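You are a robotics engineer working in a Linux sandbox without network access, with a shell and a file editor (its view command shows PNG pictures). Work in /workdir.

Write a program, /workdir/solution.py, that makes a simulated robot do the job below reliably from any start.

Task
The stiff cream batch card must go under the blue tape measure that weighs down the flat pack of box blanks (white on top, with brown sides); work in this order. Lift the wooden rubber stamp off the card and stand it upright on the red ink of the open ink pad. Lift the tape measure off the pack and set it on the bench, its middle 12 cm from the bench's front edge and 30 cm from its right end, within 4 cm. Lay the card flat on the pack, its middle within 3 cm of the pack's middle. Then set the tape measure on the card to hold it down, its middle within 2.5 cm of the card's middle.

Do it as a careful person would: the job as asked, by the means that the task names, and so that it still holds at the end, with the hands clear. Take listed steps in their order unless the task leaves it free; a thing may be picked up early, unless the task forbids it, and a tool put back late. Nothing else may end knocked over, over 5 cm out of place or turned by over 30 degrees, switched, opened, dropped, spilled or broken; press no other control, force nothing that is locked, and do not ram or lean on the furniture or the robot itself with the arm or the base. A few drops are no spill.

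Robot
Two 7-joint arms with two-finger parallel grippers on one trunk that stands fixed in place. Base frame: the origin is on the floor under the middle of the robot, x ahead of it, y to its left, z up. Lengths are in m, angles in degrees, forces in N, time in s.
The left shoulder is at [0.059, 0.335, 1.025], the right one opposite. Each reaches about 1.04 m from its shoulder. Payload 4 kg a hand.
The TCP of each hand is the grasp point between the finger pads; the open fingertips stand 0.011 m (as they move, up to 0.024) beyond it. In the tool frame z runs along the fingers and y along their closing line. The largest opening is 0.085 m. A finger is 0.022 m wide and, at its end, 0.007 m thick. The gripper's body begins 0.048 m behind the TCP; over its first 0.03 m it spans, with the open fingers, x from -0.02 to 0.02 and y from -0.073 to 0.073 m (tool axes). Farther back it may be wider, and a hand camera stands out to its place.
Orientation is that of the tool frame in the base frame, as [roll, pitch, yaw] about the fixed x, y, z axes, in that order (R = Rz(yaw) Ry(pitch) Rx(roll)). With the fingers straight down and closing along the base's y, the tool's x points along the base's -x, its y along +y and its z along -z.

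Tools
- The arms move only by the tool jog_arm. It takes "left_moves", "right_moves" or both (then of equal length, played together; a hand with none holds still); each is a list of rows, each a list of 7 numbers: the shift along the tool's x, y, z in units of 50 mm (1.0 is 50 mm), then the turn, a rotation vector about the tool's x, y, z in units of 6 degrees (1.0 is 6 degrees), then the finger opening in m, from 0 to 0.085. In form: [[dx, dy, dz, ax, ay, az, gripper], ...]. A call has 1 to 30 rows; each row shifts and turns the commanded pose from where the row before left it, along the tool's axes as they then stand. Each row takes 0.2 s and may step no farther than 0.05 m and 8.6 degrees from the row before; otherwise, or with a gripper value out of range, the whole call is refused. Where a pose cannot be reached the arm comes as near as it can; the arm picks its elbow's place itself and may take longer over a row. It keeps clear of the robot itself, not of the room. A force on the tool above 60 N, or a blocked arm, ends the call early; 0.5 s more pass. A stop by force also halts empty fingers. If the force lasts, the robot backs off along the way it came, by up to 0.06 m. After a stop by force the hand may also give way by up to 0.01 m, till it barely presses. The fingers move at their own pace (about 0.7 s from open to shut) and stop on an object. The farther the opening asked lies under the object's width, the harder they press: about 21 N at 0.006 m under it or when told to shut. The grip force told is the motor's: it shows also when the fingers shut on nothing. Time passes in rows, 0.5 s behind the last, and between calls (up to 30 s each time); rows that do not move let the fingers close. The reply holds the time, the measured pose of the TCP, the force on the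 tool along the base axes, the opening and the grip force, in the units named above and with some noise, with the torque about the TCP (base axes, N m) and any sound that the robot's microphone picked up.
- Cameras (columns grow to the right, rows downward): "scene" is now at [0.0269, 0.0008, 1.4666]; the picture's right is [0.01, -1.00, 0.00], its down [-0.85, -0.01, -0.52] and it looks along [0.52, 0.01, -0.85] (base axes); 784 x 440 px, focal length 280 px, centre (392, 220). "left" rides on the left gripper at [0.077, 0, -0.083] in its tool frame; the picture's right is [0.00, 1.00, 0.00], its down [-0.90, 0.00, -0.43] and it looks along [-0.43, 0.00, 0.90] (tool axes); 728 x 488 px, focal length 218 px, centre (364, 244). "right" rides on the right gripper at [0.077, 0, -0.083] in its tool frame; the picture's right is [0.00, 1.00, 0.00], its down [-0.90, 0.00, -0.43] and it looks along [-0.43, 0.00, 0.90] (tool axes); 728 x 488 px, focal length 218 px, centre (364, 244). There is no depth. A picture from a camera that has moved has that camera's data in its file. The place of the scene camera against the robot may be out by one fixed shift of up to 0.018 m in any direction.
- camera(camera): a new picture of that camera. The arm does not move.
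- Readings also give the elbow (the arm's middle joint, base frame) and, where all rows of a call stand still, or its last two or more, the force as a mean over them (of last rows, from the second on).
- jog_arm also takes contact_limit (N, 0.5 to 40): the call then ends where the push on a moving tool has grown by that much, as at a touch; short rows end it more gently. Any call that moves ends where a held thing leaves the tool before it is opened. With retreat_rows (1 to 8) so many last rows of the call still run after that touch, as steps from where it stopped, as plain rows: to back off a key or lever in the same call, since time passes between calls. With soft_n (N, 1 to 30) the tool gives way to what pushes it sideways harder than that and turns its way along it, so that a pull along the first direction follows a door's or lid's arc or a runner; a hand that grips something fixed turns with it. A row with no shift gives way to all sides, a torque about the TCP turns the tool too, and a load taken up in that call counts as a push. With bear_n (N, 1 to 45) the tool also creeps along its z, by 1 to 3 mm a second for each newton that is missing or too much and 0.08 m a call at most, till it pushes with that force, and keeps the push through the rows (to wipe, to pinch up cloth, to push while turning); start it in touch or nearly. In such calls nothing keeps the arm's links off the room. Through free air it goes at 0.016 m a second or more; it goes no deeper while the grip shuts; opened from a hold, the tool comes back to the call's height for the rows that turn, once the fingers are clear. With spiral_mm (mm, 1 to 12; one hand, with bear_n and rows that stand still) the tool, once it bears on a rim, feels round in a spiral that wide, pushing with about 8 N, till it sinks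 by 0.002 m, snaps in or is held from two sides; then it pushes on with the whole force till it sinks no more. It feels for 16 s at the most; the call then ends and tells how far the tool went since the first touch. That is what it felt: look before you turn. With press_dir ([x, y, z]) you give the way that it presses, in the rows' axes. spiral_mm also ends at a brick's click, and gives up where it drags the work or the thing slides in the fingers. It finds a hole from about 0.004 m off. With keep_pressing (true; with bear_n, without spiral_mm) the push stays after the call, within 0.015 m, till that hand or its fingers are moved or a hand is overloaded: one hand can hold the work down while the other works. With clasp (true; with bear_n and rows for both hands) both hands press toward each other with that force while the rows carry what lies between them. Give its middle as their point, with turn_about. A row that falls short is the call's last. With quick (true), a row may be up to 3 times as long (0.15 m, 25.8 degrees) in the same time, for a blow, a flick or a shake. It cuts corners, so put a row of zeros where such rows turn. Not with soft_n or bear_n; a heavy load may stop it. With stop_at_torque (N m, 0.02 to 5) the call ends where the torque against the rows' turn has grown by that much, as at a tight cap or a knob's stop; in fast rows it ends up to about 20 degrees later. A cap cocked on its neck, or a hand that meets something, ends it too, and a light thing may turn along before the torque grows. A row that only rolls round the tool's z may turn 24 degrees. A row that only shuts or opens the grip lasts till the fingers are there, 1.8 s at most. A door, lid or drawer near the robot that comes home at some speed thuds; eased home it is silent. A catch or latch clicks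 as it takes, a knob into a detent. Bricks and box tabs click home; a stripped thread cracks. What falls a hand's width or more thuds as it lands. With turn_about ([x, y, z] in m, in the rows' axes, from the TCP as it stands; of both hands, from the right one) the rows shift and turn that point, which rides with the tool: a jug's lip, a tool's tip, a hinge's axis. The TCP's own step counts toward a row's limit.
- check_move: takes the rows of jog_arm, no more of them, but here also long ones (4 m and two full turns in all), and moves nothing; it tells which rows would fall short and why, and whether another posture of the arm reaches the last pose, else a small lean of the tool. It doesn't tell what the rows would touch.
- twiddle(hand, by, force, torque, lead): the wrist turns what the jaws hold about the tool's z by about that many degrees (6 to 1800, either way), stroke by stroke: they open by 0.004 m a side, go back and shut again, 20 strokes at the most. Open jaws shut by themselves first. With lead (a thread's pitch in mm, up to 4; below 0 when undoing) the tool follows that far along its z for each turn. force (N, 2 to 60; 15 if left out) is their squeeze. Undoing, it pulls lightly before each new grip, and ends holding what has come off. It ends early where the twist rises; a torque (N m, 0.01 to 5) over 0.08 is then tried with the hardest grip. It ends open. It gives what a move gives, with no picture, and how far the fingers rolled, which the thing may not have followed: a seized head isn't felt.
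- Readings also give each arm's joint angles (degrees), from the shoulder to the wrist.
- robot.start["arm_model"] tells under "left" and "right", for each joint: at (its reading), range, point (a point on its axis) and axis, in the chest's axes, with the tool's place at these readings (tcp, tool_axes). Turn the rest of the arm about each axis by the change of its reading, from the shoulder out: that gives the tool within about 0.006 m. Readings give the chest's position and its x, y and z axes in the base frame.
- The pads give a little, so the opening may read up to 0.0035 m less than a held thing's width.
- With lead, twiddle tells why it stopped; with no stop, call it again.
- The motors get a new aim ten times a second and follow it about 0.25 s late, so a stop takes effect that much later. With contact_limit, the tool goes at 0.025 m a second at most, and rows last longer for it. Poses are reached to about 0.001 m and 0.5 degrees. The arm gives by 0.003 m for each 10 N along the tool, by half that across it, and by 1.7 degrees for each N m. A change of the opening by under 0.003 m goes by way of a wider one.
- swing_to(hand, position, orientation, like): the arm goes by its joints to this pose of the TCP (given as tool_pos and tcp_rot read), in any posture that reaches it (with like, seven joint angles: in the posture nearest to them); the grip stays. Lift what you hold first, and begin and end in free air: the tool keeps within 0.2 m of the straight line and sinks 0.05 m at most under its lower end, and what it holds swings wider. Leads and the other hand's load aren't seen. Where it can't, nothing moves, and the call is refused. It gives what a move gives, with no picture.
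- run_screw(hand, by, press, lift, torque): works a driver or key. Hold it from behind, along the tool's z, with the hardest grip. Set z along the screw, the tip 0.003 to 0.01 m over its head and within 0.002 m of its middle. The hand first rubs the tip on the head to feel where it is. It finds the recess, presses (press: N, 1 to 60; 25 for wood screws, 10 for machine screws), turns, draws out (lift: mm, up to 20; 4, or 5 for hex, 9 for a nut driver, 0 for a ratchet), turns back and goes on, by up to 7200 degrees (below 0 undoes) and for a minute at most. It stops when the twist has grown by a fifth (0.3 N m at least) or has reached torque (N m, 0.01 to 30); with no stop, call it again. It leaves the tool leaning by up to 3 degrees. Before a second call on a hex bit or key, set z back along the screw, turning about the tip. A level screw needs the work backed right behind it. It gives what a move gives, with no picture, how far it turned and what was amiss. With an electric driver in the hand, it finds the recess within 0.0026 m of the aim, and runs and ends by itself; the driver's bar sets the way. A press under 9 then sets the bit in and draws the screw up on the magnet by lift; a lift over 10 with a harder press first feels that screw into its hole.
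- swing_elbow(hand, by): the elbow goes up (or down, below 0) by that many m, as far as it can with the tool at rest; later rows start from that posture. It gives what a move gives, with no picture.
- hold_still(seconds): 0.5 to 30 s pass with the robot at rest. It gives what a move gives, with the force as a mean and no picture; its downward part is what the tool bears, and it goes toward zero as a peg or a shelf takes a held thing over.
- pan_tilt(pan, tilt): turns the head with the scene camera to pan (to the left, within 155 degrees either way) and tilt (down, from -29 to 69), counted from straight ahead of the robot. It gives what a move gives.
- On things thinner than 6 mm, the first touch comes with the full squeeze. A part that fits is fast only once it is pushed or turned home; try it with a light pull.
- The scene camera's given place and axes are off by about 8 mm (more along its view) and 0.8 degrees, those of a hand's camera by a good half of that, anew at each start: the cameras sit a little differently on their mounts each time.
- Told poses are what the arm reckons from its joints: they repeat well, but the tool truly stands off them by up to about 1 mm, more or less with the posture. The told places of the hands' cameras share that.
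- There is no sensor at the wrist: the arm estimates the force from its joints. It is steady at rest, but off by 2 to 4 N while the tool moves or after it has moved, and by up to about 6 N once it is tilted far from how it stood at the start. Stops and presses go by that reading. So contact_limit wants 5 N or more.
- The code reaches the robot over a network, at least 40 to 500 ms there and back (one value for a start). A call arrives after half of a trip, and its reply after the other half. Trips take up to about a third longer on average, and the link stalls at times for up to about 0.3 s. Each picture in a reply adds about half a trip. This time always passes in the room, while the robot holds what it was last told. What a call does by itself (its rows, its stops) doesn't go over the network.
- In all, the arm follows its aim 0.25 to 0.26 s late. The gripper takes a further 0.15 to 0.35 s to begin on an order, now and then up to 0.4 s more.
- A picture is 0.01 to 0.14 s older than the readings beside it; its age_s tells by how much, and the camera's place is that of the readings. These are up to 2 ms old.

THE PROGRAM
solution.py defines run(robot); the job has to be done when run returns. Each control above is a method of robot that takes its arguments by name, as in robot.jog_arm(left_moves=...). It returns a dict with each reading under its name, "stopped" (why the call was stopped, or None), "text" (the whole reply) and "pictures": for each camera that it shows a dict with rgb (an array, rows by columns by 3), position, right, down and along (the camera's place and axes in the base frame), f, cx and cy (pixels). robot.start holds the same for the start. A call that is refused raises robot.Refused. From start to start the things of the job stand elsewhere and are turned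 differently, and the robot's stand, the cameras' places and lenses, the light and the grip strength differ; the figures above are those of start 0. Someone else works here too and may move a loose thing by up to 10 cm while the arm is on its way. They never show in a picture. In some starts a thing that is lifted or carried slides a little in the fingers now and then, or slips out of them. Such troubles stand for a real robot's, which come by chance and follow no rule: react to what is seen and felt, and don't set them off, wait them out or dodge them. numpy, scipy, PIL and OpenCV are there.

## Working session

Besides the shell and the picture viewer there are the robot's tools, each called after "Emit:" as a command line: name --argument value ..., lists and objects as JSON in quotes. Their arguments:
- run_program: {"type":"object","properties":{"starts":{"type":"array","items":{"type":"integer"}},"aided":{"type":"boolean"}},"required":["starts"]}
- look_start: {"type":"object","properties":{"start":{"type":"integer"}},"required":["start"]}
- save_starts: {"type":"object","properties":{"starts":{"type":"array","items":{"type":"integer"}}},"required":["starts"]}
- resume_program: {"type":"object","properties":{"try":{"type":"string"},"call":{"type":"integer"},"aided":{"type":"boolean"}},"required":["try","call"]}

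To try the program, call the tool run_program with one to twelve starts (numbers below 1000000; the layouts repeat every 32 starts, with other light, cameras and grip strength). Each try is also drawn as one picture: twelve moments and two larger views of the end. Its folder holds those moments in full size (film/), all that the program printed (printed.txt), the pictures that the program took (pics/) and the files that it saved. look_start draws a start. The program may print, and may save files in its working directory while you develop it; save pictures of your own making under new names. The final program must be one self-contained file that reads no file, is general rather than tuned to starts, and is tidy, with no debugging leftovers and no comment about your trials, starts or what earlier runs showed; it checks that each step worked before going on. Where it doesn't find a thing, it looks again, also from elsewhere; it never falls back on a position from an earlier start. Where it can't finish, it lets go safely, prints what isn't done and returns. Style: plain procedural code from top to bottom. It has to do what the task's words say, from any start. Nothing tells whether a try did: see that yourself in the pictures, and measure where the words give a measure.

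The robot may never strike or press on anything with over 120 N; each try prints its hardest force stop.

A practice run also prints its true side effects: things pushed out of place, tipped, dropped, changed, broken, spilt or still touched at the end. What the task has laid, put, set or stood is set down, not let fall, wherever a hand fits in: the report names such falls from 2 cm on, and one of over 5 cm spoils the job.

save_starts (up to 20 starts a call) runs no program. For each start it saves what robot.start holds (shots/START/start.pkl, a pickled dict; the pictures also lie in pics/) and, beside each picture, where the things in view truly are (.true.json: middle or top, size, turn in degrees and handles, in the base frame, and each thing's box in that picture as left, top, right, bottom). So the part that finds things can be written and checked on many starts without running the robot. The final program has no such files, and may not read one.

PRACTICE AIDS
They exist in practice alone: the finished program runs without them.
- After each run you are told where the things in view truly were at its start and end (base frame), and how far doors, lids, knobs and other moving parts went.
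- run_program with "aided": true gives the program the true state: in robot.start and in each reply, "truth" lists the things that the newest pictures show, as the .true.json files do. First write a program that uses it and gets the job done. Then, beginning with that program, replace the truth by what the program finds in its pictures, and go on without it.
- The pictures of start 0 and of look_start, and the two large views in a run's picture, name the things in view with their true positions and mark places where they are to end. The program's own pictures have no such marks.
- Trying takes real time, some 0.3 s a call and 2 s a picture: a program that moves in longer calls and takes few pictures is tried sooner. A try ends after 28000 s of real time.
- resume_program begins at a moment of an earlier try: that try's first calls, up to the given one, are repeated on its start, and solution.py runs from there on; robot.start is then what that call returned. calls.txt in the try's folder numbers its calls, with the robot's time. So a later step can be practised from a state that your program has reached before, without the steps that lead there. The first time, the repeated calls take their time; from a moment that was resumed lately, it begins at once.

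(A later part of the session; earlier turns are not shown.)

```bash
cd /workdir; cat src/a_head.py src/b_see.py
```

```text
"""Put the batch card under the tape measure that weighs down the pack of box blanks.

The two hand cameras find the things by fitting their outlines to the colours in the pictures.
The card is too thin to take from above, so it is pushed over the bench's edge and pinched there.
Lengths are in m and angles in degrees. A hand's attitude is (yaw, pitch, roll): all zero with
the fingers down and closing along y; pitch leans them towards the yaw's heading.
"""
import cv2
import numpy as np
from scipy.optimize import least_squares
from scipy.spatial import cKDTree
from scipy.spatial.transform import Rotation

# The things: length, width, height.
SIZE = {
    "stamp": (0.062, 0.032, 0.078),
    "ink": (0.096, 0.058, 0.014),
    "tape": (0.070, 0.032, 0.067),
    "card": (0.127, 0.076, 0.0006),
    "pack": (0.151, 0.111, 0.040),
}
KNOB_HEIGHT = 0.062
USUAL_BENCH_HEIGHT = 0.78           # only the first guess; the cameras measure it
TAPE_SPOT = (0.12, 0.30)            # from the bench's front edge and from its right end

# The robot.
HANDS = ("left", "right")
SIDE = {"left": 1, "right": -1}
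OTHER = {"left": "right", "right": "left"}
SHOULDER = {"left": np.array([0.059, 0.335, 1.025]), "right": np.array([0.059, -0.335, 1.025])}
HAND_LENGTH = 0.31                  # from the wrist joint to the TCP
ARM_REACH = 0.72                    # from the shoulder to the wrist joint
FINGER_HALF_WIDTH = 0.011
PARKED_POSTURE = (-29, 6, 13, 107, -45, 67, 100)        # joint angles: elbow up, wrist not flipped
PINCH_POSTURE = (-20, 70, 0, 125, -95, 90, -60)         # joint angles: the right hand level and low
FINGERS_DOWN = np.diag([-1.0, 1.0, -1.0])
UP = np.array([0.0, 0.0, 1.0])


class GiveUp(Exception):
    """The job cannot be finished."""


# ---------------------------------------------------------------- geometry

def heading(yaw):
    return np.array([np.cos(np.radians(yaw)), np.sin(np.radians(yaw)), 0.0])


def turned(yaw):
    return np.column_stack([heading(yaw), heading(yaw + 90), UP])


def wrap(angle, period=360):
    return (angle + period / 2) % period - period / 2


def tool_axes(attitude):
    return Rotation.from_euler("ZYX", np.multiply(attitude, [1, -1, 1]), degrees=True).as_matrix() @ FINGERS_DOWN


def attitude_of(axes, near_yaw):
    yaw, pitch, roll = Rotation.from_matrix(axes @ FINGERS_DOWN).as_euler("ZYX", degrees=True)
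    return np.array([near_yaw + wrap(yaw - near_yaw), -pitch, roll])


def in_frame(frame, point):
    """A point in the axes of a thing or of the bench; both have an origin "at" and a "yaw"."""
    return (point - frame["at"]) @ turned(frame["yaw"])


def from_frame(frame, point):
    return frame["at"] + np.asarray(point, float) @ turned(frame["yaw"]).T


def distance(a, b):
    return float(np.linalg.norm((a - b)[:2]))


def slab(length, width, low, high):
    return np.array([[x * length / 2, y * width / 2, z] for z in (high, low)
                     for x, y in ((1, 1), (-1, 1), (-1, -1), (1, -1))])


def lathed(*profile):
    return np.array([radius * heading(a) + z * UP for z, radius in profile for a in range(0, 360, 30)])


def tape_case():
    length, width, height = SIZE["tape"]
    rim = [(length / 2 * c, height / 2 * (1 + s)) for c, s, _ in map(heading, range(0, 360, 20))]
    rim += [(0.031, 0.0), (-0.031, 0.0)]
    return np.array([[x, y, z] for x, z in rim for y in (0.001 - width / 2, width / 2 - 0.001)])


# Each thing as convex parts, standing on the origin with its length along x.
PARTS = {
    "stamp": [slab(0.060, 0.0285, 0.004, 0.016),
              lathed((0.016, 0.007), (0.038, 0.007)),
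              lathed((0.038, 0.007), (0.053, 0.014), (0.063, 0.016), (0.071, 0.013), (0.077, 0.006))],
    "ink": [slab(*SIZE["ink"][:2], SIZE["ink"][2], SIZE["ink"][2])],
    "tape": [tape_case()],
    "card": [slab(*SIZE["card"][:2], 0.0, SIZE["card"][2])],
    "pack": [slab(*SIZE["pack"][:2], 0.0, SIZE["pack"][2])],
}


def placed(thing, points):
    """Points of the upright thing where it is now. A lying thing has its top towards its -y."""
    points = np.asarray(points, float)
    if thing["lying"]:
        _, width, height = SIZE[thing["name"]]
        points = points[..., [0, 2, 1]] * [1, -1, 1] + [0, height / 2, width / 2]
    return from_frame(thing, points)


def extent(thing):
    length, width, height = SIZE[thing["name"]]
    return np.array([length, height, width] if thing["lying"] else [length, width, height])


def top_of(thing):
    return thing["at"][2] + extent(thing)[2]


def is_over(thing, point, margin=0.0):
    return bool(np.all(np.abs(in_frame(thing, point))[:2] <= extent(thing)[:2] / 2 + margin))


def gap_to(thing, points):
    half = extent(thing) / 2
    return np.linalg.norm(np.maximum(np.abs(in_frame(thing, points) - half * UP) - half, 0.0), axis=-1)


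def tool_pose(readings, hand):
    axes = Rotation.from_euler("xyz", readings[hand + "_tcp_rot"], degrees=True).as_matrix()
    return np.array(readings[hand + "_tool_pos"]), axes


def tip_length(opening):
    """How far the fingertips stand beyond the TCP."""
    return np.interp(opening, [0.0, 0.05, 0.07, 0.085], [0.0237, 0.0205, 0.016, 0.011])


def hand_balls(opening):
    """Balls that cover the fingers, gripper, camera and wrist: x, y, z in the tool frame and radius."""
    balls = [(0, side * y, z, radius) for side in (1, -1) for y, z, radius in
             ((opening / 2 + 0.004, 0.010, 0.012), (opening / 2 + 0.010, -0.020, 0.017), (0.052, -0.062, 0.023))]
    balls += [(0, 0, z, 0.046) for z in (-0.095, -0.15, -0.2, -0.25, -0.3)]
    return np.array(balls + [(0.077, 0, -0.085, 0.03), (0.045, 0, -0.155, 0.045)])


# ---------------------------------------------------------------- pictures

def to_pixels(view, points):
    ahead = (points - view["eye"]) @ view["axes"].T
    return view["centre"] + view["f"] * ahead[..., :2] / np.maximum(ahead[..., 2:], 1e-3)


def sample(view, image, points):
    """What an image of this view holds at a grid of points in the room; zero outside the picture."""
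    pixels = np.clip(to_pixels(view, points), -9, 9999).astype(np.float32)
    return cv2.remap(image.astype(np.float32), pixels, None, cv2.INTER_LINEAR)


def grid_of(frame, xs, ys, z=0.0):
    return from_frame(frame, np.stack(np.broadcast_arrays(xs[:, None], ys[None, :], z), -1))


def colours(rgb, level):
    """Masks of the colours that matter; level is how bright the bench's green is."""
    hue, tint, bright = cv2.split(cv2.cvtColor(np.float32(rgb / 255), cv2.COLOR_RGB2HSV))
    lit, chroma = bright > 0.45 * level, tint * bright / level
    masks = {
        "green": (hue > 125) & (hue < 185) & (tint > 0.22) & lit,
        "white": (tint < 0.22) & (bright > min(1.02 * level, 0.85)),
        "wood": (hue > 18) & (hue < 62) & (tint > 0.22) & (chroma > 0.23),
        "red": ((hue < 16) | (hue > 340)) & (tint > 0.22) & (chroma > 0.28),
        "blue": (hue > 200) & (hue < 250) & (tint > 0.25) & lit,
    }
    masks["dark"] = ~np.any(list(masks.values()), axis=0) & ((tint < 0.4) | ~lit)
    return masks


def evidence(name, masks):
    """For each pixel 1 where it speaks for the thing, -1 where against, 0 where it may hide it."""
    green, white, wood, red, blue, dark = (masks[c] for c in ("green", "white", "wood", "red", "blue", "dark"))
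    own, hiding = {
        "stamp": (wood, dark),
        "ink": (red, wood),
        "tape": (blue | dark, np.zeros_like(red)),
        "card": (white, wood),
        "pack": (~(green | blue | dark), blue | dark),
    }[name]
    return np.where(own, 1, np.where(hiding, 0, -1)).astype(np.float32)


def unhidden(view, hand, readings):
    """The pixels that neither the camera's own fingers nor the other arm cover."""
    rows, columns = view["rgb"].shape[:2]
    seen = np.ones((rows, columns), np.uint8)
    gap = 965 * readings[hand + "_gripper_width"]
    tips = 4 + gap / 6
    finger = np.array([(gap - 16, tips), (gap + 32, tips), (gap + 70, 56), (gap + 150, 60), (columns, 400),
                       (0, 400), (0, 120), (gap - 16, 120)])
    for side in (1, -1):
        cv2.fillPoly(seen, [np.int32(view["centre"] + finger * [side, 1])], 0)
    tcp, axes = tool_pose(readings, OTHER[hand])
    wrist = tcp - HAND_LENGTH * axes[:, 2]
    balls = [(tcp + axes @ ball[:3], ball[3]) for ball in hand_balls(readings[OTHER[hand] + "_gripper_width"])]
    balls += [(point, 0.05) for point in np.linspace(wrist, readings[OTHER[hand] + "_elbow"], 9)]
    for point, radius in balls:
        depth = (point - view["eye"]) @ view["axes"][2]
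        if depth > 0.05:
            size = view["f"] * (radius + 0.004) * np.linalg.norm(point - view["eye"]) / depth ** 2
            cv2.circle(seen, np.int32(to_pixels(view, point)).tolist(), int(size), 0, -1)
    return seen.astype(np.float32)


def mounted(view, error):
    """The view with its camera shifted and turned by the error of its mount."""
    eye, axes = view["told"]
    return dict(view, eye=eye + error[:3] @ axes, axes=Rotation.from_rotvec(error[3:]).as_matrix() @ axes)


def view_of(job, hand, picture):
    view = {"hand": hand, "rgb": picture["rgb"], "f": picture["f"],
            "centre": np.array([picture["cx"], picture["cy"]]) - 0.5,
            "told": (np.array(picture["position"]), np.array([picture[a] for a in ("right", "down", "along")]))}
    view = mounted(view, job["mount"][hand])
    green = colours(view["rgb"], 0.6)["green"]
    view["level"] = np.median(view["rgb"][green, 1]) / 255 if green.any() else 0.7
    view["masks"] = colours(cv2.GaussianBlur(view["rgb"], (0, 0), 0.7), view["level"])
    view["seen"] = unhidden(view, hand, job["readings"])
    return view


def take_view(job, hand):
    return view_of(job, hand, job["robot"].camera(camera=hand)["pictures"][hand])


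# ---------------------------------------------------------------- finding things

LIKENESS_NEEDED = 0.5
LIKENESS_SURE = 0.72
PRINT_MATCH_NEEDED = 0.6
# A colour that the thing must show, and the least shares: of that colour, of green around it, of it in view.
TELLTALES = {
    "stamp": ("wood", 0.5, 0.0, 0.5),
    "ink": ("red", 0.5, 0.0, 0.35),
    "tape": ("blue", 0.02, 0.0, 0.5),
    "card": ("white", 0.5, 0.3, 0.35),
    "pack": ("white", 0.3, 0.5, 0.45),
}


def cut_out(view, thing):
    """An enlarged piece of the view around the thing, or None if the thing is out of the picture."""
    pixels = to_pixels(view, placed(thing, np.vstack(PARTS[thing["name"]])))
    low, high = pixels.min(0), pixels.max(0)
    span = (high - low).max()
    if span > 600 or np.any(high < 0) or np.any(low > view["rgb"].shape[1::-1]):
        return None
    zoom = 130 / span
    corner = (low + high) / 2 - span
    warp = np.column_stack([np.eye(2), -corner]) * zoom
    rgb = cv2.warpAffine(cv2.GaussianBlur(view["rgb"], (0, 0), 0.5), warp, (260, 260))
    seen = cv2.warpAffine(view["seen"], warp, (260, 260))
    masks = colours(rgb, view["level"])
    says = evidence(thing["name"], masks) * seen
    return dict(view, centre=(view["centre"] - corner) * zoom, f=view["f"] * zoom, masks=masks, seen=seen,
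                says=says, soft=cv2.GaussianBlur(says, (0, 0), 1.5), weight=1 / np.sqrt(zoom))


def silhouette(piece, parts):
    mask = np.zeros(piece["seen"].shape, np.uint8)
    for part in parts:
        pixels = np.int32(np.clip(to_pixels(piece, part), -999, 1999) * 16)
        cv2.fillConvexPoly(mask, cv2.convexHull(pixels), 255, cv2.LINE_AA, 4)
    return mask


def parts_of(thing):
    return [placed(thing, part) for part in PARTS[thing["name"]]]


def overlap(pieces, thing):
    parts = parts_of(thing)
    return sum(piece["weight"] * np.vdot(piece["soft"], silhouette(piece, parts)) for piece in pieces)


def likeness(pieces, thing):
    """How well the thing's outline is filled with its colours, less how far these go on around it."""
    colour, least_colour, least_green, least_in_view = TELLTALES[thing["name"]]
    inside, around, coloured, green, in_view = [], [], [], [], 0.0
    for piece in pieces:
        away = cv2.distanceTransform(np.uint8(silhouette(piece, parts_of(thing)) < 128), cv2.DIST_L2, 3)
        body, ring = away == 0, (away > 4) & (away < 12) & (piece["seen"] > 0.5)
        speaking = body & (np.abs(piece["says"]) > 0.5)
        inside.append(piece["says"][speaking])
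        coloured.append(piece["masks"][colour][speaking])
        around.append(piece["says"][ring] > 0)
        green.append(piece["masks"]["green"][ring])
        in_view = max(in_view, speaking.sum() / max(body.sum(), 1) if ring.any() else 0.0)
    if in_view < least_in_view:
        return 0.0
    inside, around, coloured, green = (np.concatenate(part).mean() for part in (inside, around, coloured, green))
    return float(inside - around) if coloured >= least_colour and green >= least_green else 0.0


def fit(views, thing, any_yaw=False):
    """The thing moved to where its outline best covers its colours, with its "likeness" there."""
    pieces = [piece for piece in (cut_out(view, thing) for view in views) if piece]
    if any_yaw:
        turns = range(0, 360 if thing["lying"] else 180, 15)
        thing = max((dict(thing, yaw=float(yaw)) for yaw in turns), key=lambda t: overlap(pieces, t))
    shifts = [heading(a) for a in range(0, 360, 45)]
    best = overlap(pieces, thing)
    for step in (0.008, 0.004, 0.002, 0.001, 0.0005, 0.00025):
        turn = np.degrees(2 * step / SIZE[thing["name"]][0])
        for _ in range(8):
            tries = [dict(thing, at=thing["at"] + step * shift) for shift in shifts]
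            tries += [dict(thing, yaw=thing["yaw"] + sign * turn) for sign in (1, -1)]
            scores = [overlap(pieces, t) for t in tries]
            if max(scores) <= best:
                break
            best, thing = max(scores), tries[int(np.argmax(scores))]
    return dict(thing, likeness=likeness(pieces, thing))


def likely_places(views, bench, name, height):
    """Places on the bench where a patch of about the thing's size and colour shows at this height."""
    cell = 0.004
    points = grid_of(bench, np.arange(-0.06, 0.56, cell), np.arange(0.0, 1.25, cell), height)
    own = seen = 0.0
    for view in views:
        says = evidence(name, view["masks"]) > 0
        if name == "tape":
            says = says * 0.5 + view["masks"]["blue"]
        own = own + sample(view, says * view["seen"], points)
        seen = seen + sample(view, view["seen"], points)
    own = own / np.maximum(seen, 1.0)
    size = np.sqrt(SIZE[name][0] * SIZE[name][1]) / cell
    patch = cv2.GaussianBlur(own, (0, 0), 0.3 * size) - cv2.GaussianBlur(own, (0, 0), 0.6 * size)
    patch[:int(0.06 / cell)] = 0
    peaks = np.argwhere((patch == cv2.dilate(patch, np.ones((9, 9)))) & (patch > 0.06))
    return [points[i, j] for i, j in sorted(peaks, key=lambda p: -patch[p[0], p[1]])[:6]]


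def supports(job, name):
    """What the thing may rest on besides the bench."""
    names = {"stamp": ("ink", "pack"), "tape": ("pack", "ink")}.get(name, ())
    return [job["things"][n] for n in names if n in job["things"]]


def support_under(job, name, point):
    return next((thing for thing in supports(job, name) if is_over(thing, point, 0.004)), None)


def floor_under(job, name, point):
    support = support_under(job, name, point)
    return top_of(support) if support else job["bench"]["at"][2]


def guesses(job, views, name):
    """All the places and ways in which the thing may rest, the last known one first."""
    bench = job["bench"]
    if name in job["things"]:
        known = job["things"][name]
        yield dict(known, at=np.array([*known["at"][:2], floor_under(job, name, known["at"])])), False
    for support in [None] + supports(job, name):
        floor = top_of(support) if support else bench["at"][2]
        middle = floor - bench["at"][2] + SIZE[name][2] * (0.3 if name == "stamp" else 0.7)
        for place in likely_places(views, bench, name, middle):
            if support is None or is_over(support, place, 0.03):
                for lying in (False, True) if name in ("stamp", "tape") else (False,):
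                    yield {"name": name, "at": np.array([*place[:2], floor]), "yaw": 0.0, "lying": lying}, True


def is_in_view(view, thing):
    return sample(view, view["seen"], np.vstack(parts_of(thing))[None]).min() > 0.5


def candidates(job, views, name):
    """The guesses that hold up when fitted, each with whether it is new."""
    for guess, is_new in guesses(job, views, name):
        thing = fit(views, guess, is_new)
        if thing["likeness"] > 0.2 and (is_new or distance(thing["at"], guess["at"]) > 0.005):
            thing = fit(views, thing, is_new)
        rests = abs(thing["at"][2] - floor_under(job, name, thing["at"])) < 0.002
        whole = not is_new or any(is_in_view(view, thing) for view in views)
        if rests and whole and thing["likeness"] > LIKENESS_NEEDED and in_frame(job["bench"], thing["at"])[0] > 0:
            yield thing, is_new


def search(job, views, name):
    """The best candidate, or None; the nearer to where the thing was last seen, the more it counts."""
    best, best_score = None, 0.0
    for thing, is_new in candidates(job, views, name):
        if not is_new and thing["likeness"] > LIKENESS_SURE:
            return thing
        away = distance(thing["at"], job["things"].get(name, thing)["at"])
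        score = thing["likeness"] - LIKENESS_NEEDED + (0.0 if is_new else 0.12) - 2 * max(away - 0.13, 0.0)
        if score > best_score:
            best, best_score = thing, score
    return best


def print_on(view, frame, half_length, half_width):
    """The dark strokes on level white paper, a pixel to the millimetre, and where such paper is in view."""
    points = grid_of(frame, *(np.arange(-half, half + 1) / 1000 for half in (half_length, half_width)))
    grey = sample(view, view["rgb"].min(2) * view["seen"], points)
    paper = cv2.morphologyEx(grey, cv2.MORPH_CLOSE, np.ones((7, 7), np.uint8))
    bare = cv2.erode(np.float32(paper > 0.65 * np.percentile(paper, 95)), np.ones((5, 5), np.uint8))
    strokes = np.clip(0.95 - grey / np.maximum(paper, 1), 0.0, 0.4) * bare
    return cv2.GaussianBlur(strokes, (0, 0), 1.0), bare


def card_on_pack(job, view):
    """The card found by its print, since its outline is lost against the pack's white; or None."""
    pack, pattern = job["things"]["pack"], job["print"]
    top = dict(pack, at=pack["at"] + SIZE["pack"][2] * UP)
    seen = print_on(view, top, 150, 150)
    whole = np.sum(pattern ** 2)
    best = {"likeness": 0.0}
    for turn in np.arange(0, 360, 1.5):
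        warp = cv2.getRotationMatrix2D((150, 150), -turn, 1)
        strokes, bare = (cv2.warpAffine(image, warp, image.shape) for image in seen)
        expected = np.maximum(cv2.matchTemplate(bare, pattern ** 2, cv2.TM_CCORR), 0.5 * whole)
        present = cv2.matchTemplate(strokes ** 2, np.ones_like(pattern), cv2.TM_CCORR) + 0.02 * whole
        scores = cv2.matchTemplate(strokes, pattern, cv2.TM_CCORR) / np.sqrt(expected * present)
        if scores.max() > best["likeness"]:
            offset = np.unravel_index(scores.argmax(), scores.shape) - (np.array(scores.shape) - 1) / 2
            at = from_frame(dict(top, yaw=pack["yaw"] + turn), [*offset / 1000, 0.0])
            best = {"name": "card", "at": at, "yaw": pack["yaw"] + turn, "lying": False, "likeness": scores.max()}
    return best if best["likeness"] > PRINT_MATCH_NEEDED and is_over(pack, best["at"]) else None


def sight(job, views, name):
    """Note where the views show the thing, and return it; or None if they do not."""
    thing = None
    if name == "card" and job["print"] is not None:
        thing = next(filter(None, (card_on_pack(job, view) for view in views)), None)
    thing = thing or search(job, views, name)
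    if thing:
        job["things"][name] = thing
    return thing


def edge_line(inside, seen, across, along):
    """The straight edge where the green begins in the columns of a grid: its offset and slope."""
    solid = cv2.erode(np.uint8(inside > 0.5), np.ones((6, 1), np.uint8), anchor=(0, 0))
    first = solid.argmax(0)
    columns = np.flatnonzero((first > 4) & (seen[first - 4, np.arange(len(along))] > 0.99))
    if len(columns) < 20:
        return None
    places, offsets = along[columns], across[first[columns]] - (across[1] - across[0]) / 2
    slopes = np.linspace(-0.3, 0.3, 121)
    misses = offsets - slopes[:, None] * places
    misses = np.abs(misses - np.median(misses, axis=1, keepdims=True))
    straight = misses[np.argmax((misses < 0.003).sum(1))] < 0.004
    return np.polyfit(places[straight], offsets[straight], 1)[::-1] if straight.sum() >= 20 else None


def find_bench(views, height):
    """The frame of the bench's top: origin at the front right corner, x to the back, y to the left."""
    xs, ys = np.arange(0.25, 0.95, 0.0015), np.arange(-0.95, 0.6, 0.0015)
    points = grid_of({"at": height * UP, "yaw": 0.0}, xs, ys)
    seen = sum(sample(view, view["seen"], points) for view in views)
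    green = sum(sample(view, view["masks"]["green"] * view["seen"], points) for view in views) / np.maximum(seen, 1)
    front = edge_line(green, seen, xs, ys)
    if front is None:
        return None
    near = (xs > front[0] + 0.01) & (xs < front[0] + 0.22)
    end = edge_line(green[near].T, seen[near].T, ys, xs[near])
    if end is None:
        return None
    x = (front[0] + front[1] * end[0]) / (1 - front[1] * end[1])
    return {"at": np.array([x, end[0] + end[1] * x, height]), "yaw": -np.degrees(np.arctan(front[1]))}
```

```bash
cd /workdir; cat src/c_move.py src/d_survey.py
```

```text
# ---------------------------------------------------------------- moving

def tcp_of(job, hand):
    return np.array(job["readings"][hand + "_tool_pos"])


def wrist_offset(hand, tcp, attitude):
    return tcp - HAND_LENGTH * tool_axes(attitude)[:, 2] - SHOULDER[hand]


def within_reach(hand, tcp, attitude):
    """The TCP drawn towards the shoulder as far as the arm's length calls for."""
    offset = wrist_offset(hand, tcp, attitude)
    level = np.linalg.norm(offset[:2])
    spare = np.sqrt(max((ARM_REACH - 0.005) ** 2 - offset[2] ** 2, 0.0)) - level
    return tcp + min(spare, 0.0) * np.array([*offset[:2], 0.0]) / level


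def steps_along(job, hand, path, step, turn):
    """Short steps from where the hand is through a path of (TCP, attitude) pairs."""
    poses = [(tcp_of(job, hand), job["attitude"][hand])]
    for tcp, attitude in path:
        from_tcp, from_attitude = poses[-1]
        count = int(max(np.linalg.norm(tcp - from_tcp) / step, np.linalg.norm(attitude - from_attitude) / turn)) + 1
        poses += list(zip(np.linspace(from_tcp, tcp, count + 1), np.linspace(from_attitude, attitude, count + 1)))[1:]
    return poses


def rows_of(poses, opening):
    rows = []
    for (tcp, attitude), (next_tcp, next_attitude) in zip(poses, poses[1:]):
        axes = tool_axes(attitude)
        turn = Rotation.from_matrix(axes.T @ tool_axes(next_attitude)).as_rotvec(degrees=True)
        rows.append([*((next_tcp - tcp) @ axes / 0.05).tolist(), *(turn / 6).tolist(), float(opening)])
    return rows


def play(job, hand, poses, **options):
    """Jog through the poses. Returns why the robot stopped early, or None."""
    rows = rows_of(poses, job["opening"][hand])
    for first in range(0, len(rows), 30):
        part = rows[first:first + 30]
        job["readings"] = job["robot"].jog_arm(**{hand + "_moves": part}, **options)
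        midway_yaw = poses[first + len(part) // 2][1][0]
        job["attitude"][hand] = attitude_of(tool_pose(job["readings"], hand)[1], midway_yaw)
        if job["readings"]["stopped"]:
            return job["readings"]["stopped"]
    return None


def move(job, hand, tcp, attitude=None, step=0.03, turn=6.0, **options):
    attitude = job["attitude"][hand] if attitude is None else np.array(attitude, float)
    return play(job, hand, steps_along(job, hand, [(tcp, attitude)], step, turn), **options)


def is_at(job, hand, tcp, attitude, tolerance=0.004):
    return (np.linalg.norm(tcp_of(job, hand) - tcp) < tolerance
            and np.abs(job["attitude"][hand] - attitude).max() < 3)


def can_follow(job, hand, path):
    poses = steps_along(job, hand, path, 0.2, 40.0)
    try:
        reply = job["robot"].check_move(**{hand + "_moves": rows_of(poses, job["opening"][hand])})
    except job["robot"].Refused:
        return False
    return "every row is in reach" in reply["text"]


def set_fingers(job, hand, opening):
    """Open or shut the fingers and return how far apart they then are."""
    job["opening"][hand] = opening
    play(job, hand, [(tcp_of(job, hand), job["attitude"][hand])] * 6)
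    return job["readings"][hand + "_gripper_width"]


def route(job, hand, tcp, attitude):
    """A path to the pose that stays above what stands on the bench."""
    clear = job["bench"]["at"][2] + 0.19
    ends = [(tcp_of(job, hand), job["attitude"][hand]), (tcp, np.array(attitude, float))]
    if distance(ends[0][0], tcp) < 0.04 and np.abs(ends[0][1] - ends[1][1]).max() < 20:
        return ends[1:]
    raised = [(within_reach(hand, point + max(clear - point[2], 0.0) * UP, angles), angles) for point, angles in ends]
    return raised + ends[1:]


def travel(job, hand, tcp, attitude):
    """Take the empty hand to a pose. Returns whether it got there."""
    poses = steps_along(job, hand, route(job, hand, tcp, attitude), 0.036, 7.5)
    poses[1:-1] = [(within_reach(hand, point, angles), angles) for point, angles in poses[1:-1]]
    steps = steps_along(job, hand, poses[1:], 0.048, 8.4)
    if play(job, hand, steps) is None and not is_at(job, hand, tcp, attitude, 0.002):
        move(job, hand, tcp, attitude)
    return is_at(job, hand, tcp, attitude)


def swing(job, hand, tcp, attitude, posture):
    """Go by the joints, in the posture nearest to the one given. Returns whether the hand got there."""
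    angles = Rotation.from_matrix(tool_axes(attitude)).as_euler("xyz", degrees=True)
    try:
        job["readings"] = job["robot"].swing_to(hand=hand, position=tcp.tolist(), orientation=angles.tolist(),
                                                like=list(posture))
    except job["robot"].Refused:
        return False
    job["attitude"][hand] = attitude_of(tool_pose(job["readings"], hand)[1], attitude[0])
    return is_at(job, hand, tcp, attitude, 0.01)


def facing(hand, bearing, lean):
    """The attitude with the fingers leaning towards a bearing and the camera above them."""
    return np.array([bearing + 180.0 * SIDE[hand], -lean, 0.0])


def bearing_to(hand, point):
    offset = point - SHOULDER[hand]
    return np.degrees(np.arctan2(offset[1], offset[0]))


def easy_attitude(hand, tcp, axes):
    """The attitude of these tool axes, with its yaw in the range that the wrist can roll through."""
    return attitude_of(axes, bearing_to(hand, tcp) + 170 * SIDE[hand])


def backed_off(point, attitude, gap):
    return point - gap * tool_axes(attitude)[:, 2]


def is_contorted(job, hand):
    """Whether the hand lies on its side or the wrist has flipped over, which leaves it little room to turn."""
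    joints = job["readings"][hand + "_joint angles"]
    return abs(job["attitude"][hand][2]) > 45 or joints[5] < 0 or abs(joints[4]) > 120


def stand_by(job, hand):
    """Park the hand high on its own side, where its camera watches the other hand's work."""
    post = np.array([0.47, 0.42 * SIDE[hand], job["bench"]["at"][2] + 0.3])
    attitude = facing(hand, -40 * SIDE[hand], 40)
    job["opening"][hand] = 0.085
    if abs(job["attitude"][hand][2]) < 45 and not is_at(job, hand, post, attitude, 0.02):
        travel(job, hand, post, attitude)
    if is_contorted(job, hand) or not is_at(job, hand, post, attitude, 0.02):
        if tcp_of(job, hand)[2] < post[2] - 0.13:
            move(job, hand, np.array([*tcp_of(job, hand)[:2], post[2] - 0.1]))
        swing(job, hand, post, attitude, PARKED_POSTURE)


# ---------------------------------------------------------------- choosing how to move

def crowding(job, poses, balls, handled=None):
    """A cost for how near the balls, which ride with the tool, come to the bench and to what stands on it."""
    tcps, attitudes = (np.array(column) for column in zip(*poses))
    centres = tcps[:, None] + balls[:, :3] @ tool_axes(attitudes).transpose(0, 2, 1)
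    gaps = [gap_to(thing, centres) for name, thing in job["things"].items() if name not in (handled, "card")]
    gaps += [centres[..., 2] - job["bench"]["at"][2] + 0.008]
    gaps += [job["clutter"].query(centres, distance_upper_bound=0.07)[0]]
    return 60 * np.maximum(0.015 + balls[:, 3] - np.min(gaps, axis=1), 0.0).sum()


def strain(hand, poses):
    """A cost for how far the poses stretch the arm, roll the wrist and lean the hand."""
    wrists = np.array([wrist_offset(hand, tcp, attitude) for tcp, attitude in poses])
    yaws, pitches, _ = np.transpose([attitude for _, attitude in poses])
    reach = np.linalg.norm(wrists, axis=1).max()
    roll = np.abs(yaws - np.degrees(np.arctan2(wrists[:, 1], wrists[:, 0])) - 180 * SIDE[hand]).max()
    if reach > ARM_REACH:
        return np.inf
    return 12 * max(reach - 0.65, 0.0) + (roll / 150) ** 2 + np.abs(pitches).max() / 80


def choose(job, options):
    """The cheapest option whose hand can follow its path, with the other hand parked; or None."""
    for option in sorted(options, key=lambda option: option["cost"])[:40]:
        hand, path = option["hand"], option["path"]
        if np.isfinite(option["cost"]):
            stand_by(job, OTHER[hand])
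            if can_follow(job, hand, route(job, hand, *path[0]) + path[1:]):
                return option
    return None


# ---------------------------------------------------------------- looking around

OVERVIEWS = ((0.2, 0, 35), (0.25, 25, 40), (0.3, -25, 25))      # the hands' y, bearing and lean
CALIBRATION_LOOKS = ((-60, 15), (60, 30), (150, 0))             # swing about the place and lean
CLOSE_LOOKS = ((0, 20), (60, 30), (-50, 20), (20, 10), (100, 15), (-20, 25), (45, 20))
BENEATH = {"stamp": ("ink",), "card": ("pack",), "tape": ("pack", "card")}


def overview(job, y, bearing, lean):
    """A view of the whole bench from each hand."""
    for hand in HANDS:
        job["opening"][hand] = 0.085
        tcp = np.array([0.47, y * SIDE[hand], job["bench"]["at"][2] + 0.32])
        travel(job, hand, tcp, facing(hand, bearing * SIDE[hand], lean))
    return [take_view(job, hand) for hand in HANDS]


def hover_over(job, hand, point, swing_by, lean, least_gap=0.2):
    """Point the fingers at a place from some way off, so that the camera sees it ahead of them."""
    attitude = facing(hand, bearing_to(hand, point) - swing_by * SIDE[hand], lean)
    for gap in least_gap + np.arange(0.0, 0.15, 0.04):
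        tcp = within_reach(hand, backed_off(point, attitude, gap), attitude)
        if crowding(job, [(tcp, attitude)], hand_balls(0.085)) == 0:
            break
    job["opening"][hand] = 0.085
    travel(job, hand, tcp, attitude)


def has_stayed(before, now, margin=0.012):
    return (now is not None and now["lying"] == before["lying"] and np.linalg.norm(now["at"] - before["at"]) < margin
            and abs(wrap(now["yaw"] - before["yaw"], 360 if now["lying"] else 180)) < 15)


def have_moved(job, *names):
    """A last look with both hands where they are. Only a clear change is noted and counts."""
    views = [take_view(job, hand) for hand in HANDS] if names else []
    moved = False
    for name in names:
        before = job["things"][name]
        now = sight(job, views, name)
        if now is None or has_stayed(before, now):
            job["things"][name] = before
        else:
            moved = True
    return moved


def find(job, name):
    """Look at the thing and at what it rests on, from ever new sides until a look bears out the one before."""
    things, views = job["things"], []
    for attempt, (swing_by, lean) in enumerate(CLOSE_LOOKS):
        before = things[name]
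        names = [n for n in BENEATH.get(name, ()) if distance(things[n]["at"], before["at"]) < 0.15] + [name]
        hand = min(HANDS, key=lambda h: distance(SHOULDER[h], before["at"]))
        stand_by(job, OTHER[hand])
        hover_over(job, hand, before["at"], swing_by, lean)
        views = [take_view(job, hand)] + views[:1]
        missing = [n for n in names if not sight(job, views, n)]
        if not missing and has_stayed(before, things[name], 0.02):
            return views[0]
        if missing and attempt in (2, 4):
            stand_by(job, hand)
            wide_views = overview(job, *OVERVIEWS[attempt // 4])
            for n in missing:
                sight(job, wide_views, n)
    raise GiveUp("cannot see the " + (missing or names)[-1])


def adjust_cameras(job, sightings):
    """Solve for the errors of the camera mounts and the bench's height.

    Each sighting is a view, a thing's name and the pixel of its middle. Returns the share of them that agree.
    """
    names = sorted({name for _, name, _ in sightings})

    def misses(x):
        places = {name: np.array([*x[13 + 2 * i:15 + 2 * i], x[12] + SIZE[name][2]]) for i, name in enumerate(names)}
        errors = dict(zip(HANDS, x[:12].reshape(2, 6)))
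        seen = [to_pixels(mounted(view, errors[view["hand"]]), places[name]) - pixel for view, name, pixel in sightings]
        return np.concatenate(seen + [0.5 * x[:12] / np.tile([0.004] * 3 + [0.007] * 3, 2)])

    guess = np.concatenate([np.zeros(12), job["bench"]["at"][2:]] + [job["things"][name]["at"][:2] for name in names])
    rough = least_squares(misses, guess, loss="soft_l1", f_scale=0.7, x_scale=0.005)
    solved = least_squares(misses, rough.x, loss="cauchy", f_scale=1.0, x_scale=0.005)
    job["mount"] = dict(zip(HANDS, solved.x[:12].reshape(2, 6)))
    rise = (solved.x[12] - job["bench"]["at"][2]) * UP
    for frame in [job["bench"], *job["things"].values()]:
        frame["at"] = frame["at"] + rise
    return np.mean(np.linalg.norm(solved.fun[:-12].reshape(-1, 2), axis=1) < 2.5)


def calibrate(job, views):
    """Correct the cameras by seeing the same things from several sides. Returns all the views, corrected."""
    things = job["things"]
    for hand, neighbour in (("left", "pack"), ("right", "ink")):
        stand_by(job, OTHER[hand])
        for swing_by, lean in CALIBRATION_LOOKS:
            hover_over(job, hand, 0.7 * things["card"]["at"] + 0.3 * things[neighbour]["at"], swing_by, lean, 0.22)
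            views = views + [take_view(job, hand)]
    fits = [(view, fit([view], things[name])) for view in views for name in ("card", "pack", "ink")]
    sightings = [(view, thing["name"], to_pixels(view, thing["at"] + SIZE[thing["name"]][2] * UP))
                 for view, thing in fits if thing["likeness"] > LIKENESS_SURE]
    agreeing = adjust_cameras(job, sightings) if len(sightings) >= 12 else 0.0
    return [mounted(view, job["mount"][view["hand"]]) for view in views], agreeing > 0.8


def map_clutter(job, views):
    """Points that fill whatever else stands on the bench: where no view sees through to the green."""
    open_pixels = []
    for view in views:
        known = silhouette(view, [part for thing in job["things"].values() for part in parts_of(thing)])
        open_pixels.append((view["masks"]["green"] | (cv2.dilate(known, np.ones((7, 7))) > 0)) * view["seen"])
    solid, points = True, [np.zeros(3)]
    for z in np.arange(0.005, 0.27, 0.01):
        grid = grid_of(job["bench"], np.arange(0.03, 0.6, 0.01), np.arange(0.02, 1.2, 0.01), z)
        times_seen = sum(sample(view, view["seen"], grid) > 0.99 for view in views)
        seen_through = sum(sample(view, image, grid) > 0.5 for view, image in zip(views, open_pixels))
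        solid = solid & (times_seen >= 2) & (seen_through == 0)
        points += list(grid[solid])
    job["clutter"] = cKDTree(points)


def seen_by_both(job, views, name):
    """The thing where two cameras that are not yet corrected roughly agree on it, or None."""
    best, best_score = None, 2.2 * LIKENESS_NEEDED
    for view, other in (views, views[::-1]):
        for thing, _ in candidates(job, [view], name):
            again = fit([other], thing)
            if distance(again["at"], thing["at"]) < 0.03 and thing["likeness"] + again["likeness"] > best_score:
                best, best_score = thing, thing["likeness"] + again["likeness"]
    return best


def survey(job):
    """Find the bench and the things, correct the cameras and map what else stands there."""
    for pose in OVERVIEWS + OVERVIEWS[:1]:
        job["things"] = {}
        views = overview(job, *pose)
        bench = find_bench(views, job["bench"]["at"][2])
        if bench is None:
            continue
        job["bench"] = bench
        landmarks = {name: seen_by_both(job, views, name) for name in ("pack", "ink", "card")}
        if not all(landmarks.values()):
            continue
        job["things"] = landmarks
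        views, consistent = calibrate(job, views)
        job["bench"] = find_bench(views, job["bench"]["at"][2]) or bench
        if consistent and all(sight(job, views, name) for name in ("pack", "ink", "card", "stamp", "tape")):
            map_clutter(job, views)
            return
        stand_by(job, "right")
    raise GiveUp("cannot make out the bench and the things on it")
```

```bash
cd /workdir; cat src/e_carry.py src/f_card.py
```

```text
# ---------------------------------------------------------------- moving the stamp and the tape measure

LIFT = 0.02


def grips_of(thing):
    """The ways to hold the thing: TCP and attitude in its upright frame, its width there and a cost."""
    name = thing["name"]
    length, width, height = SIZE[name]
    if thing["lying"]:
        middle, across = (KNOB_HEIGHT, width) if name == "stamp" else (height / 2, length)
        return [{"point": backed_off(middle * UP, attitude, 0.016), "attitude": attitude, "width": across, "cost": 0.0}
                for attitude in ((90, -45, 0), (-90, 45, 0))]
    if name == "stamp":
        ways = [(KNOB_HEIGHT, yaw, width, 0.0) for yaw in range(0, 360, 15)]
    else:
        ways = [(0.04, yaw, length if yaw % 180 else width, 1.5 if yaw % 180 else 0.0) for yaw in range(0, 360, 90)]
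    return [{"point": z * UP, "attitude": (yaw, -lean, 0), "width": across, "cost": cost}
            for z, yaw, across, cost in ways for lean in (10, 20, 30, 40, 50)]


def opening_for(grip):
    return min(grip["width"] + 0.038, 0.085)


def hand_pose(hand, thing, grip):
    thing_axes = (placed(thing, np.eye(3)) - placed(thing, np.zeros(3))).T
    tcp = placed(thing, grip["point"])
    return tcp, easy_attitude(hand, tcp, thing_axes @ tool_axes(grip["attitude"]))


def loaded_balls(grip):
    """The balls of the hand and of the thing that it holds."""
    load = np.array([(-0.016, 0, 0.02), (0.016, 0, 0.02), (-0.014, 0, 0.048), (0.014, 0, 0.048)])
    load = (load - grip["point"]) @ tool_axes(grip["attitude"])
    return np.vstack([hand_balls(opening_for(grip)), np.column_stack([load, [0.02] * 4])])


def way_in(pose):
    return [(backed_off(*pose, 0.1), pose[1]), pose]


def way_down(pose, rise):
    """Short of the goal, from where the camera sees it past the load; over the goal; on it."""
    tcp, attitude = pose
    return [(tcp + rise * UP + 0.08 * heading(attitude[0]), attitude), (tcp + rise * UP, attitude), pose]


def plan_transfer(job, name, goals):
    """The hand and the grip that suit both where the thing is and where it is to go."""
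    options = []
    for hand in HANDS:
        for grip in grips_of(job["things"][name]):
            taking = way_in(hand_pose(hand, job["things"][name], grip))
            if not np.isfinite(strain(hand, taking)):
                continue
            cost = grip["cost"] + crowding(job, taking, hand_balls(opening_for(grip)), name)
            for goal in goals:
                putting = way_down(hand_pose(hand, goal, grip), LIFT + 0.01)
                turn = abs(putting[0][1][0] - taking[0][1][0])
                total = cost + goal["cost"] + strain(hand, taking + putting) + turn / 300
                if np.isfinite(total):
                    total += crowding(job, putting, loaded_balls(grip), name)
                    options.append({"cost": total, "hand": hand, "grip": grip, "path": taking + putting})
    return choose(job, options)


def holds(job, hand, grip):
    return abs(job["readings"][hand + "_gripper_width"] - grip["width"]) < 0.012


def let_go(job, hand, opening=0.07):
    set_fingers(job, hand, opening)
    move(job, hand, backed_off(tcp_of(job, hand), job["attitude"][hand], 0.08))


def pick_up(job, hand, name, grip):
    """Look once more from just short of the thing, then grip it. Returns whether it is held."""
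    before = job["things"][name]
    job["opening"][hand] = 0.085
    if not travel(job, hand, *way_in(hand_pose(hand, before, grip))[0]):
        return False
    thing = sight(job, [take_view(job, hand)], name)
    if not has_stayed(before, thing):
        return False
    thing["yaw"] = before["yaw"] + wrap(thing["yaw"] - before["yaw"], 180)
    tcp, attitude = hand_pose(hand, thing, grip)
    job["opening"][hand] = opening_for(grip)
    move(job, hand, backed_off(tcp, attitude, 0.055), attitude, step=0.008)
    if not have_moved(job, name):
        move(job, hand, tcp, attitude, step=0.005, contact_limit=9)
    if is_at(job, hand, tcp, attitude, 0.006):
        set_fingers(job, hand, 0.0)
        if holds(job, hand, grip):
            return True
    let_go(job, hand, opening_for(grip))
    return False


def plan_carry(job, hand, name, grip, goals, first_lift):
    """The lowest clear way from where the thing is held to one of the goals."""
    here, attitude = tcp_of(job, hand), job["attitude"][hand]
    options = []
    for goal in goals:
        pose = hand_pose(hand, goal, grip)
        for rise in LIFT + np.array([0.0, 0.03, 0.07, 0.12]):
            start = np.array([*here[:2], max(here[2] + first_lift, pose[0][2] + rise)])
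            path = [(start, attitude)] + way_down(pose, rise)
            cost = goal["cost"] + strain(hand, path) + abs(pose[1][0] - attitude[0]) / 300 + 6 * rise
            if np.isfinite(cost):
                cost += crowding(job, steps_along(job, hand, path, 0.03, 15.0)[1:-1], loaded_balls(grip), name)
                options.append({"cost": cost, "hand": hand, "path": path, "goal": goal})
    options.sort(key=lambda option: option["cost"])
    return next((option for option in options[:20] if can_follow(job, hand, option["path"])), None)


def carry(job, hand, name, grip, goals_of, watched):
    """Bring the held thing over its goal, checking on the way that the goal is still there. Returns the goal."""
    first_lift = LIFT + (0.06 if job["things"][name]["lying"] else 0.0)
    for _ in range(3):
        plan = plan_carry(job, hand, name, grip, goals_of(job), first_lift)
        if plan is None or play(job, hand, steps_along(job, hand, plan["path"][:2], 0.015, 5.0)):
            return None
        view = take_view(job, hand) if watched else None
        for other in watched:
            sight(job, [view], other)
        goal = min(goals_of(job), key=lambda g: distance(g["at"], plan["goal"]["at"])
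                   + abs(wrap(g["yaw"] - plan["goal"]["yaw"])) / 1000)
        if has_stayed(plan["goal"], goal):
            tcp, attitude = hand_pose(hand, goal, grip)
            attitude[0] = job["attitude"][hand][0] + wrap(attitude[0] - job["attitude"][hand][0])
            if move(job, hand, np.array([*tcp[:2], plan["path"][2][0][2]]), attitude, step=0.012):
                return None
            if not have_moved(job, *watched):
                return None if move(job, hand, tcp + 0.012 * UP, step=0.012) else goal
        first_lift = 0.0
    return None


def touch_down(job, hand, lowest):
    """Lower the hand until it, or what it holds, rests on something."""
    for _ in range(4):
        start = tcp_of(job, hand)
        move(job, hand, np.array([*start[:2], lowest]), step=0.002, contact_limit=5)
        if start[2] - tcp_of(job, hand)[2] < 0.003:
            break


def transfer(job, name, goals_of, watched):
    """One try at setting the thing down on one of its goals; ends by looking where it now is."""
    plan = plan_transfer(job, name, goals_of(job))
    if plan and pick_up(job, plan["hand"], name, plan["grip"]):
        hand, grip = plan["hand"], plan["grip"]
        goal = carry(job, hand, name, grip, goals_of, watched)
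        if holds(job, hand, grip):
            touch_down(job, hand, job["bench"]["at"][2] + 0.02)
        job["things"][name] = goal or dict(job["things"][name], at=tcp_of(job, hand) - grip["point"][2] * UP)
        let_go(job, hand, opening_for(grip))
    find(job, name)


def upright_at(name, at, yaw, cost=0.0):
    return {"name": name, "at": at, "yaw": yaw, "lying": False, "cost": cost}


def places_on_ink(job):
    ink = job["things"]["ink"]
    return [upright_at("stamp", ink["at"] + SIZE["ink"][2] * UP, ink["yaw"] + turn) for turn in (0, 180)]


def places_aside(job):
    spot = from_frame(job["bench"], [*TAPE_SPOT, 0.0])
    shifts = [np.zeros(3)] + [0.018 * heading(a) for a in range(0, 360, 90)]
    return [upright_at("tape", spot + shift, yaw, 30 * np.linalg.norm(shift))
            for shift in shifts for yaw in range(0, 360, 30)]


def places_on_card(job):
    card = job["things"]["card"]
    return [upright_at("tape", card["at"], card["yaw"] + turn, abs(wrap(turn, 180)) / 150) for turn in range(0, 360, 30)]


# ---------------------------------------------------------------- moving the card

CARD_INSET = 0.014                  # how far inside the bench's edge the card's middle is pushed
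PINCH_BEARING = 68                  # of the level fingers, from the bench's back towards its left
PINCH_DEPTH = 0.025
LAYING_TILT = 15


def outline_of(card):
    corners = placed(card, PARTS["card"][0][:4])
    return np.vstack([np.linspace(a, b, 60) for a, b in zip(corners, np.roll(corners, 1, axis=0))])


def plan_push(job, stroke, opening, leans):
    """A hand and its path for taking the two fingertips' front corners through (point, bearing) pairs.

    A positive lean has the fingers pointing against the push, so that they cannot ride up on the card.
    """
    options = []
    first_point, first_bearing = stroke[0]
    for hand in HANDS:
        for lean in leans:
            for way in ((first_bearing, -lean, 0), (first_bearing + 180, lean, 0)):
                path = []
                for point, bearing in stroke:
                    attitude = easy_attitude(hand, first_point, tool_axes(way)) + [bearing - first_bearing, 0, 0]
                    across, _, along = tool_axes(attitude).T
                    front = across * np.sign(across @ heading(bearing))
                    path.append((point - tip_length(opening) * along - FINGER_HALF_WIDTH * front, attitude))
                path = [(path[0][0] + 0.07 * UP, path[0][1])] + path
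                cost = strain(hand, path) + crowding(job, path, hand_balls(opening)) + abs(lean) / 40
                options.append({"cost": cost, "hand": hand, "path": path[:2] + path[-1:], "stroke": path[1:]})
    return choose(job, options)


def reach_card(job, plan, opening):
    """Bring the fingertips just over the start of the push. Returns whether the card is still where it was."""
    hand = plan["hand"]
    job["opening"][hand] = opening
    if not travel(job, hand, *plan["path"][0]) or have_moved(job, "card"):
        return False
    move(job, hand, plan["stroke"][0][0] + 0.014 * UP, step=0.005, contact_limit=9)
    return not have_moved(job, "card")


def push_card_to_edge(job):
    """Push the card by its far edge until it sticks out over the bench's front, squaring it on the way."""
    bench, card = job["bench"], job["things"]["card"]
    skew = wrap(card["yaw"] - bench["yaw"] - 90, 180)
    bearing, middle, swung = bench["yaw"] + 180 + skew, card["at"], 0.0
    behind = SIZE["card"][1] / 2
    stroke = [(middle - (behind + 0.012) * heading(bearing), bearing), (middle - behind * heading(bearing), bearing)]
    while abs(swung) < 30 and (room := in_frame(bench, middle)[0] - CARD_INSET - 0.0005 * abs(swung)) > 0.0005:
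        turn = np.clip(skew - swung, -3, 3)
        bearing, swung = bearing - turn, swung + turn
        middle = middle + min(room, 0.004) * heading(bearing)
        stroke.append((middle - behind * heading(bearing), bearing))
    plan = plan_push(job, stroke, 0.07, (8, 16, 24, 32))
    if plan and reach_card(job, plan, 0.07):
        hand, (start, attitude) = plan["hand"], plan["stroke"][0]
        touch_down(job, hand, start[2] - 0.01)
        height = tcp_of(job, hand)[2]
        if abs(height - start[2]) < 0.006:
            path = [(np.array([*tcp[:2], height]), angles) for tcp, angles in plan["stroke"][1:]]
            pressing = {"bear_n": 8, "press_dir": (-UP @ tool_axes(attitude)).tolist()}
            play(job, hand, steps_along(job, hand, path, 0.006, 4.0), **pressing)
            move(job, hand, *path[-1], step=0.003, **pressing)         # makes up for the arm's give
            job["things"]["card"] = dict(card, at=middle, yaw=card["yaw"] - swung)
            move(job, hand, tcp_of(job, hand) - 0.012 * heading(bearing) + 0.004 * UP)
        move(job, hand, tcp_of(job, hand) + 0.06 * UP)
    find_card(job)


def push_card_onto_pack(job):
    """Push the edge that sticks out most until it is flush with the pack's side."""
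    pack, card = job["things"]["pack"], job["things"]["card"]
    sides = [(pack["yaw"] + 90 * k, SIZE["pack"][k % 2] / 2) for k in range(4)]
    overhang, bearing, half = max((((outline_of(card) - pack["at"]) @ heading(yaw)).max() - half, yaw, half)
                                  for yaw, half in sides)
    outwards = heading(bearing)
    side = card["at"] + (half - (card["at"] - pack["at"]) @ outwards) * outwards - 0.008 * UP
    stroke = [(side + gap * outwards, bearing + 180) for gap in (overhang + 0.012, 0.003)]
    plan = plan_push(job, stroke, 0.04, (-24, -12, 0, 12, 24))
    if plan and reach_card(job, plan, 0.04):
        hand = plan["hand"]
        if not move(job, hand, *plan["stroke"][0], step=0.005, contact_limit=9):
            move(job, hand, *plan["stroke"][1], step=0.004, contact_limit=9)
            move(job, hand, tcp_of(job, hand) + 0.008 * outwards)
        move(job, hand, tcp_of(job, hand) + 0.07 * UP)
    find_card(job)


def pinch_pose(job):
    """The level right hand with its fingers on the card's overhanging corner, just clear of the bench."""
    outline = in_frame(job["bench"], outline_of(job["things"]["card"]))
    right_end = outline[outline[:, 0] < -0.01, 1].min()
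    corner = from_frame(job["bench"], [-0.005, right_end + PINCH_DEPTH - 2 * FINGER_HALF_WIDTH * heading(PINCH_BEARING)[0], 0.002])
    attitude = np.array([job["bench"]["yaw"] + PINCH_BEARING - 90, 0.0, 90.0])
    return backed_off(corner - FINGER_HALF_WIDTH * heading(attitude[0]), attitude, tip_length(0.0)), attitude


def laying_pose(job, card):
    """The hand's pose with the held card's far end on the pack and the fingers beside the pack's end."""
    pack = job["things"]["pack"]
    turn = turned(wrap(pack["yaw"] - card["yaw"], 180))
    axes, offset = turn @ tool_axes(job["attitude"]["right"]), turn @ (tcp_of(job, "right") - card["at"])
    along = heading(pack["yaw"]) * np.sign(heading(pack["yaw"]) @ axes[:, 2])
    tips = (offset + tip_length(0.0) * axes[:, 2]) @ along + FINGER_HALF_WIDTH * abs(axes[:, 0] @ along)
    middle = pack["at"] - (SIZE["pack"][0] / 2 + 0.013 + tips) * along + (SIZE["pack"][2] + 0.002) * UP
    far_end = middle + SIZE["card"][0] / 2 * along
    tilt = Rotation.from_rotvec(LAYING_TILT * np.cross(UP, along), degrees=True).as_matrix()
    return far_end + tilt @ (middle + offset - far_end), attitude_of(tilt @ axes, job["attitude"]["right"][0]), along


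def pinch_card(job):
    """Take the card by its corner while the left hand watches. Returns whether the fingers shut on it."""
    tcp, attitude = pinch_pose(job)
    job["opening"]["right"] = 0.04
    if move(job, "right", backed_off(tcp, attitude, 0.05), attitude, step=0.02) or have_moved(job, "card"):
        return False
    move(job, "right", tcp, attitude, step=0.005, contact_limit=9)
    if not is_at(job, "right", tcp, attitude) or have_moved(job, "card"):
        move(job, "right", backed_off(tcp, attitude, 0.05))
        return False
    set_fingers(job, "right", 0.0)
    return True


def lay_card(job):
    """Carry the pinched card to the pack and let it down there by opening the fingers."""
    card, pinched_at = job["things"]["card"], tcp_of(job, "right")
    height = top_of(job["things"]["pack"]) + 0.05
    halfway = np.array([*(pinched_at + laying_pose(job, card)[0])[:2] / 2, height])
    path = [(np.array([*pinched_at[:2], height]), job["attitude"]["right"]), (halfway, job["attitude"]["right"])]
    lost = play(job, "right", steps_along(job, "right", path, 0.012, 4.0))
    card = dict(card, at=card["at"] + tcp_of(job, "right") - pinched_at + 0.002 * UP)
    job["things"]["card"] = card
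    if lost:
        return
    view = take_view(job, "left")
    sight(job, [view], "pack")
    held = fit([view], fit([view], card))
    if held["likeness"] > LIKENESS_NEEDED:
        card = held
    tcp, attitude, along = laying_pose(job, card)
    path = [(np.array([*tcp[:2], height]), attitude), (tcp, attitude)]
    lost = play(job, "right", steps_along(job, "right", path, 0.01, 3.0))
    job["things"]["card"] = dict(card, at=tcp_of(job, "right") + SIZE["card"][0] / 2 * along)
    if not lost:
        still = [[0.0] * 6 + [opening] for opening in np.linspace(0.006, 0.08, 12).tolist() + [0.08] * 3]
        job["readings"], job["opening"]["right"] = job["robot"].jog_arm(right_moves=still), 0.08
        move(job, "right", tcp - 0.05 * along, step=0.01)


def lift_card_onto_pack(job):
    """One try at pinching the overhanging card and laying it on the pack."""
    tcp, attitude = pinch_pose(job)
    entry = backed_off(tcp, attitude, 0.05) + 0.1 * UP
    for hand in HANDS:
        stand_by(job, hand)
    if swing(job, "right", entry, attitude, PINCH_POSTURE):
        hover_over(job, "left", (job["things"]["card"]["at"] + job["things"]["pack"]["at"]) / 2, 45, 30, 0.28)
        if pinch_card(job):
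            lay_card(job)
        here = tcp_of(job, "right")
        job["opening"]["right"] = 0.08
        path = [(np.array([*here[:2], entry[2] + 0.01]), job["attitude"]["right"]), (entry, attitude)]
        play(job, "right", steps_along(job, "right", path, 0.025, 5.0))
    stand_by(job, "right")
    find_card(job)


def find_card(job):
    """Find the card and, while it lies bare on the bench, note its print."""
    view = find(job, "card")
    card = job["things"]["card"]
    if not rests_on(card, job["things"]["pack"]):
        job["print"] = print_on(view, card, *(round(500 * side) - 5 for side in SIZE["card"][:2]))[0]
```

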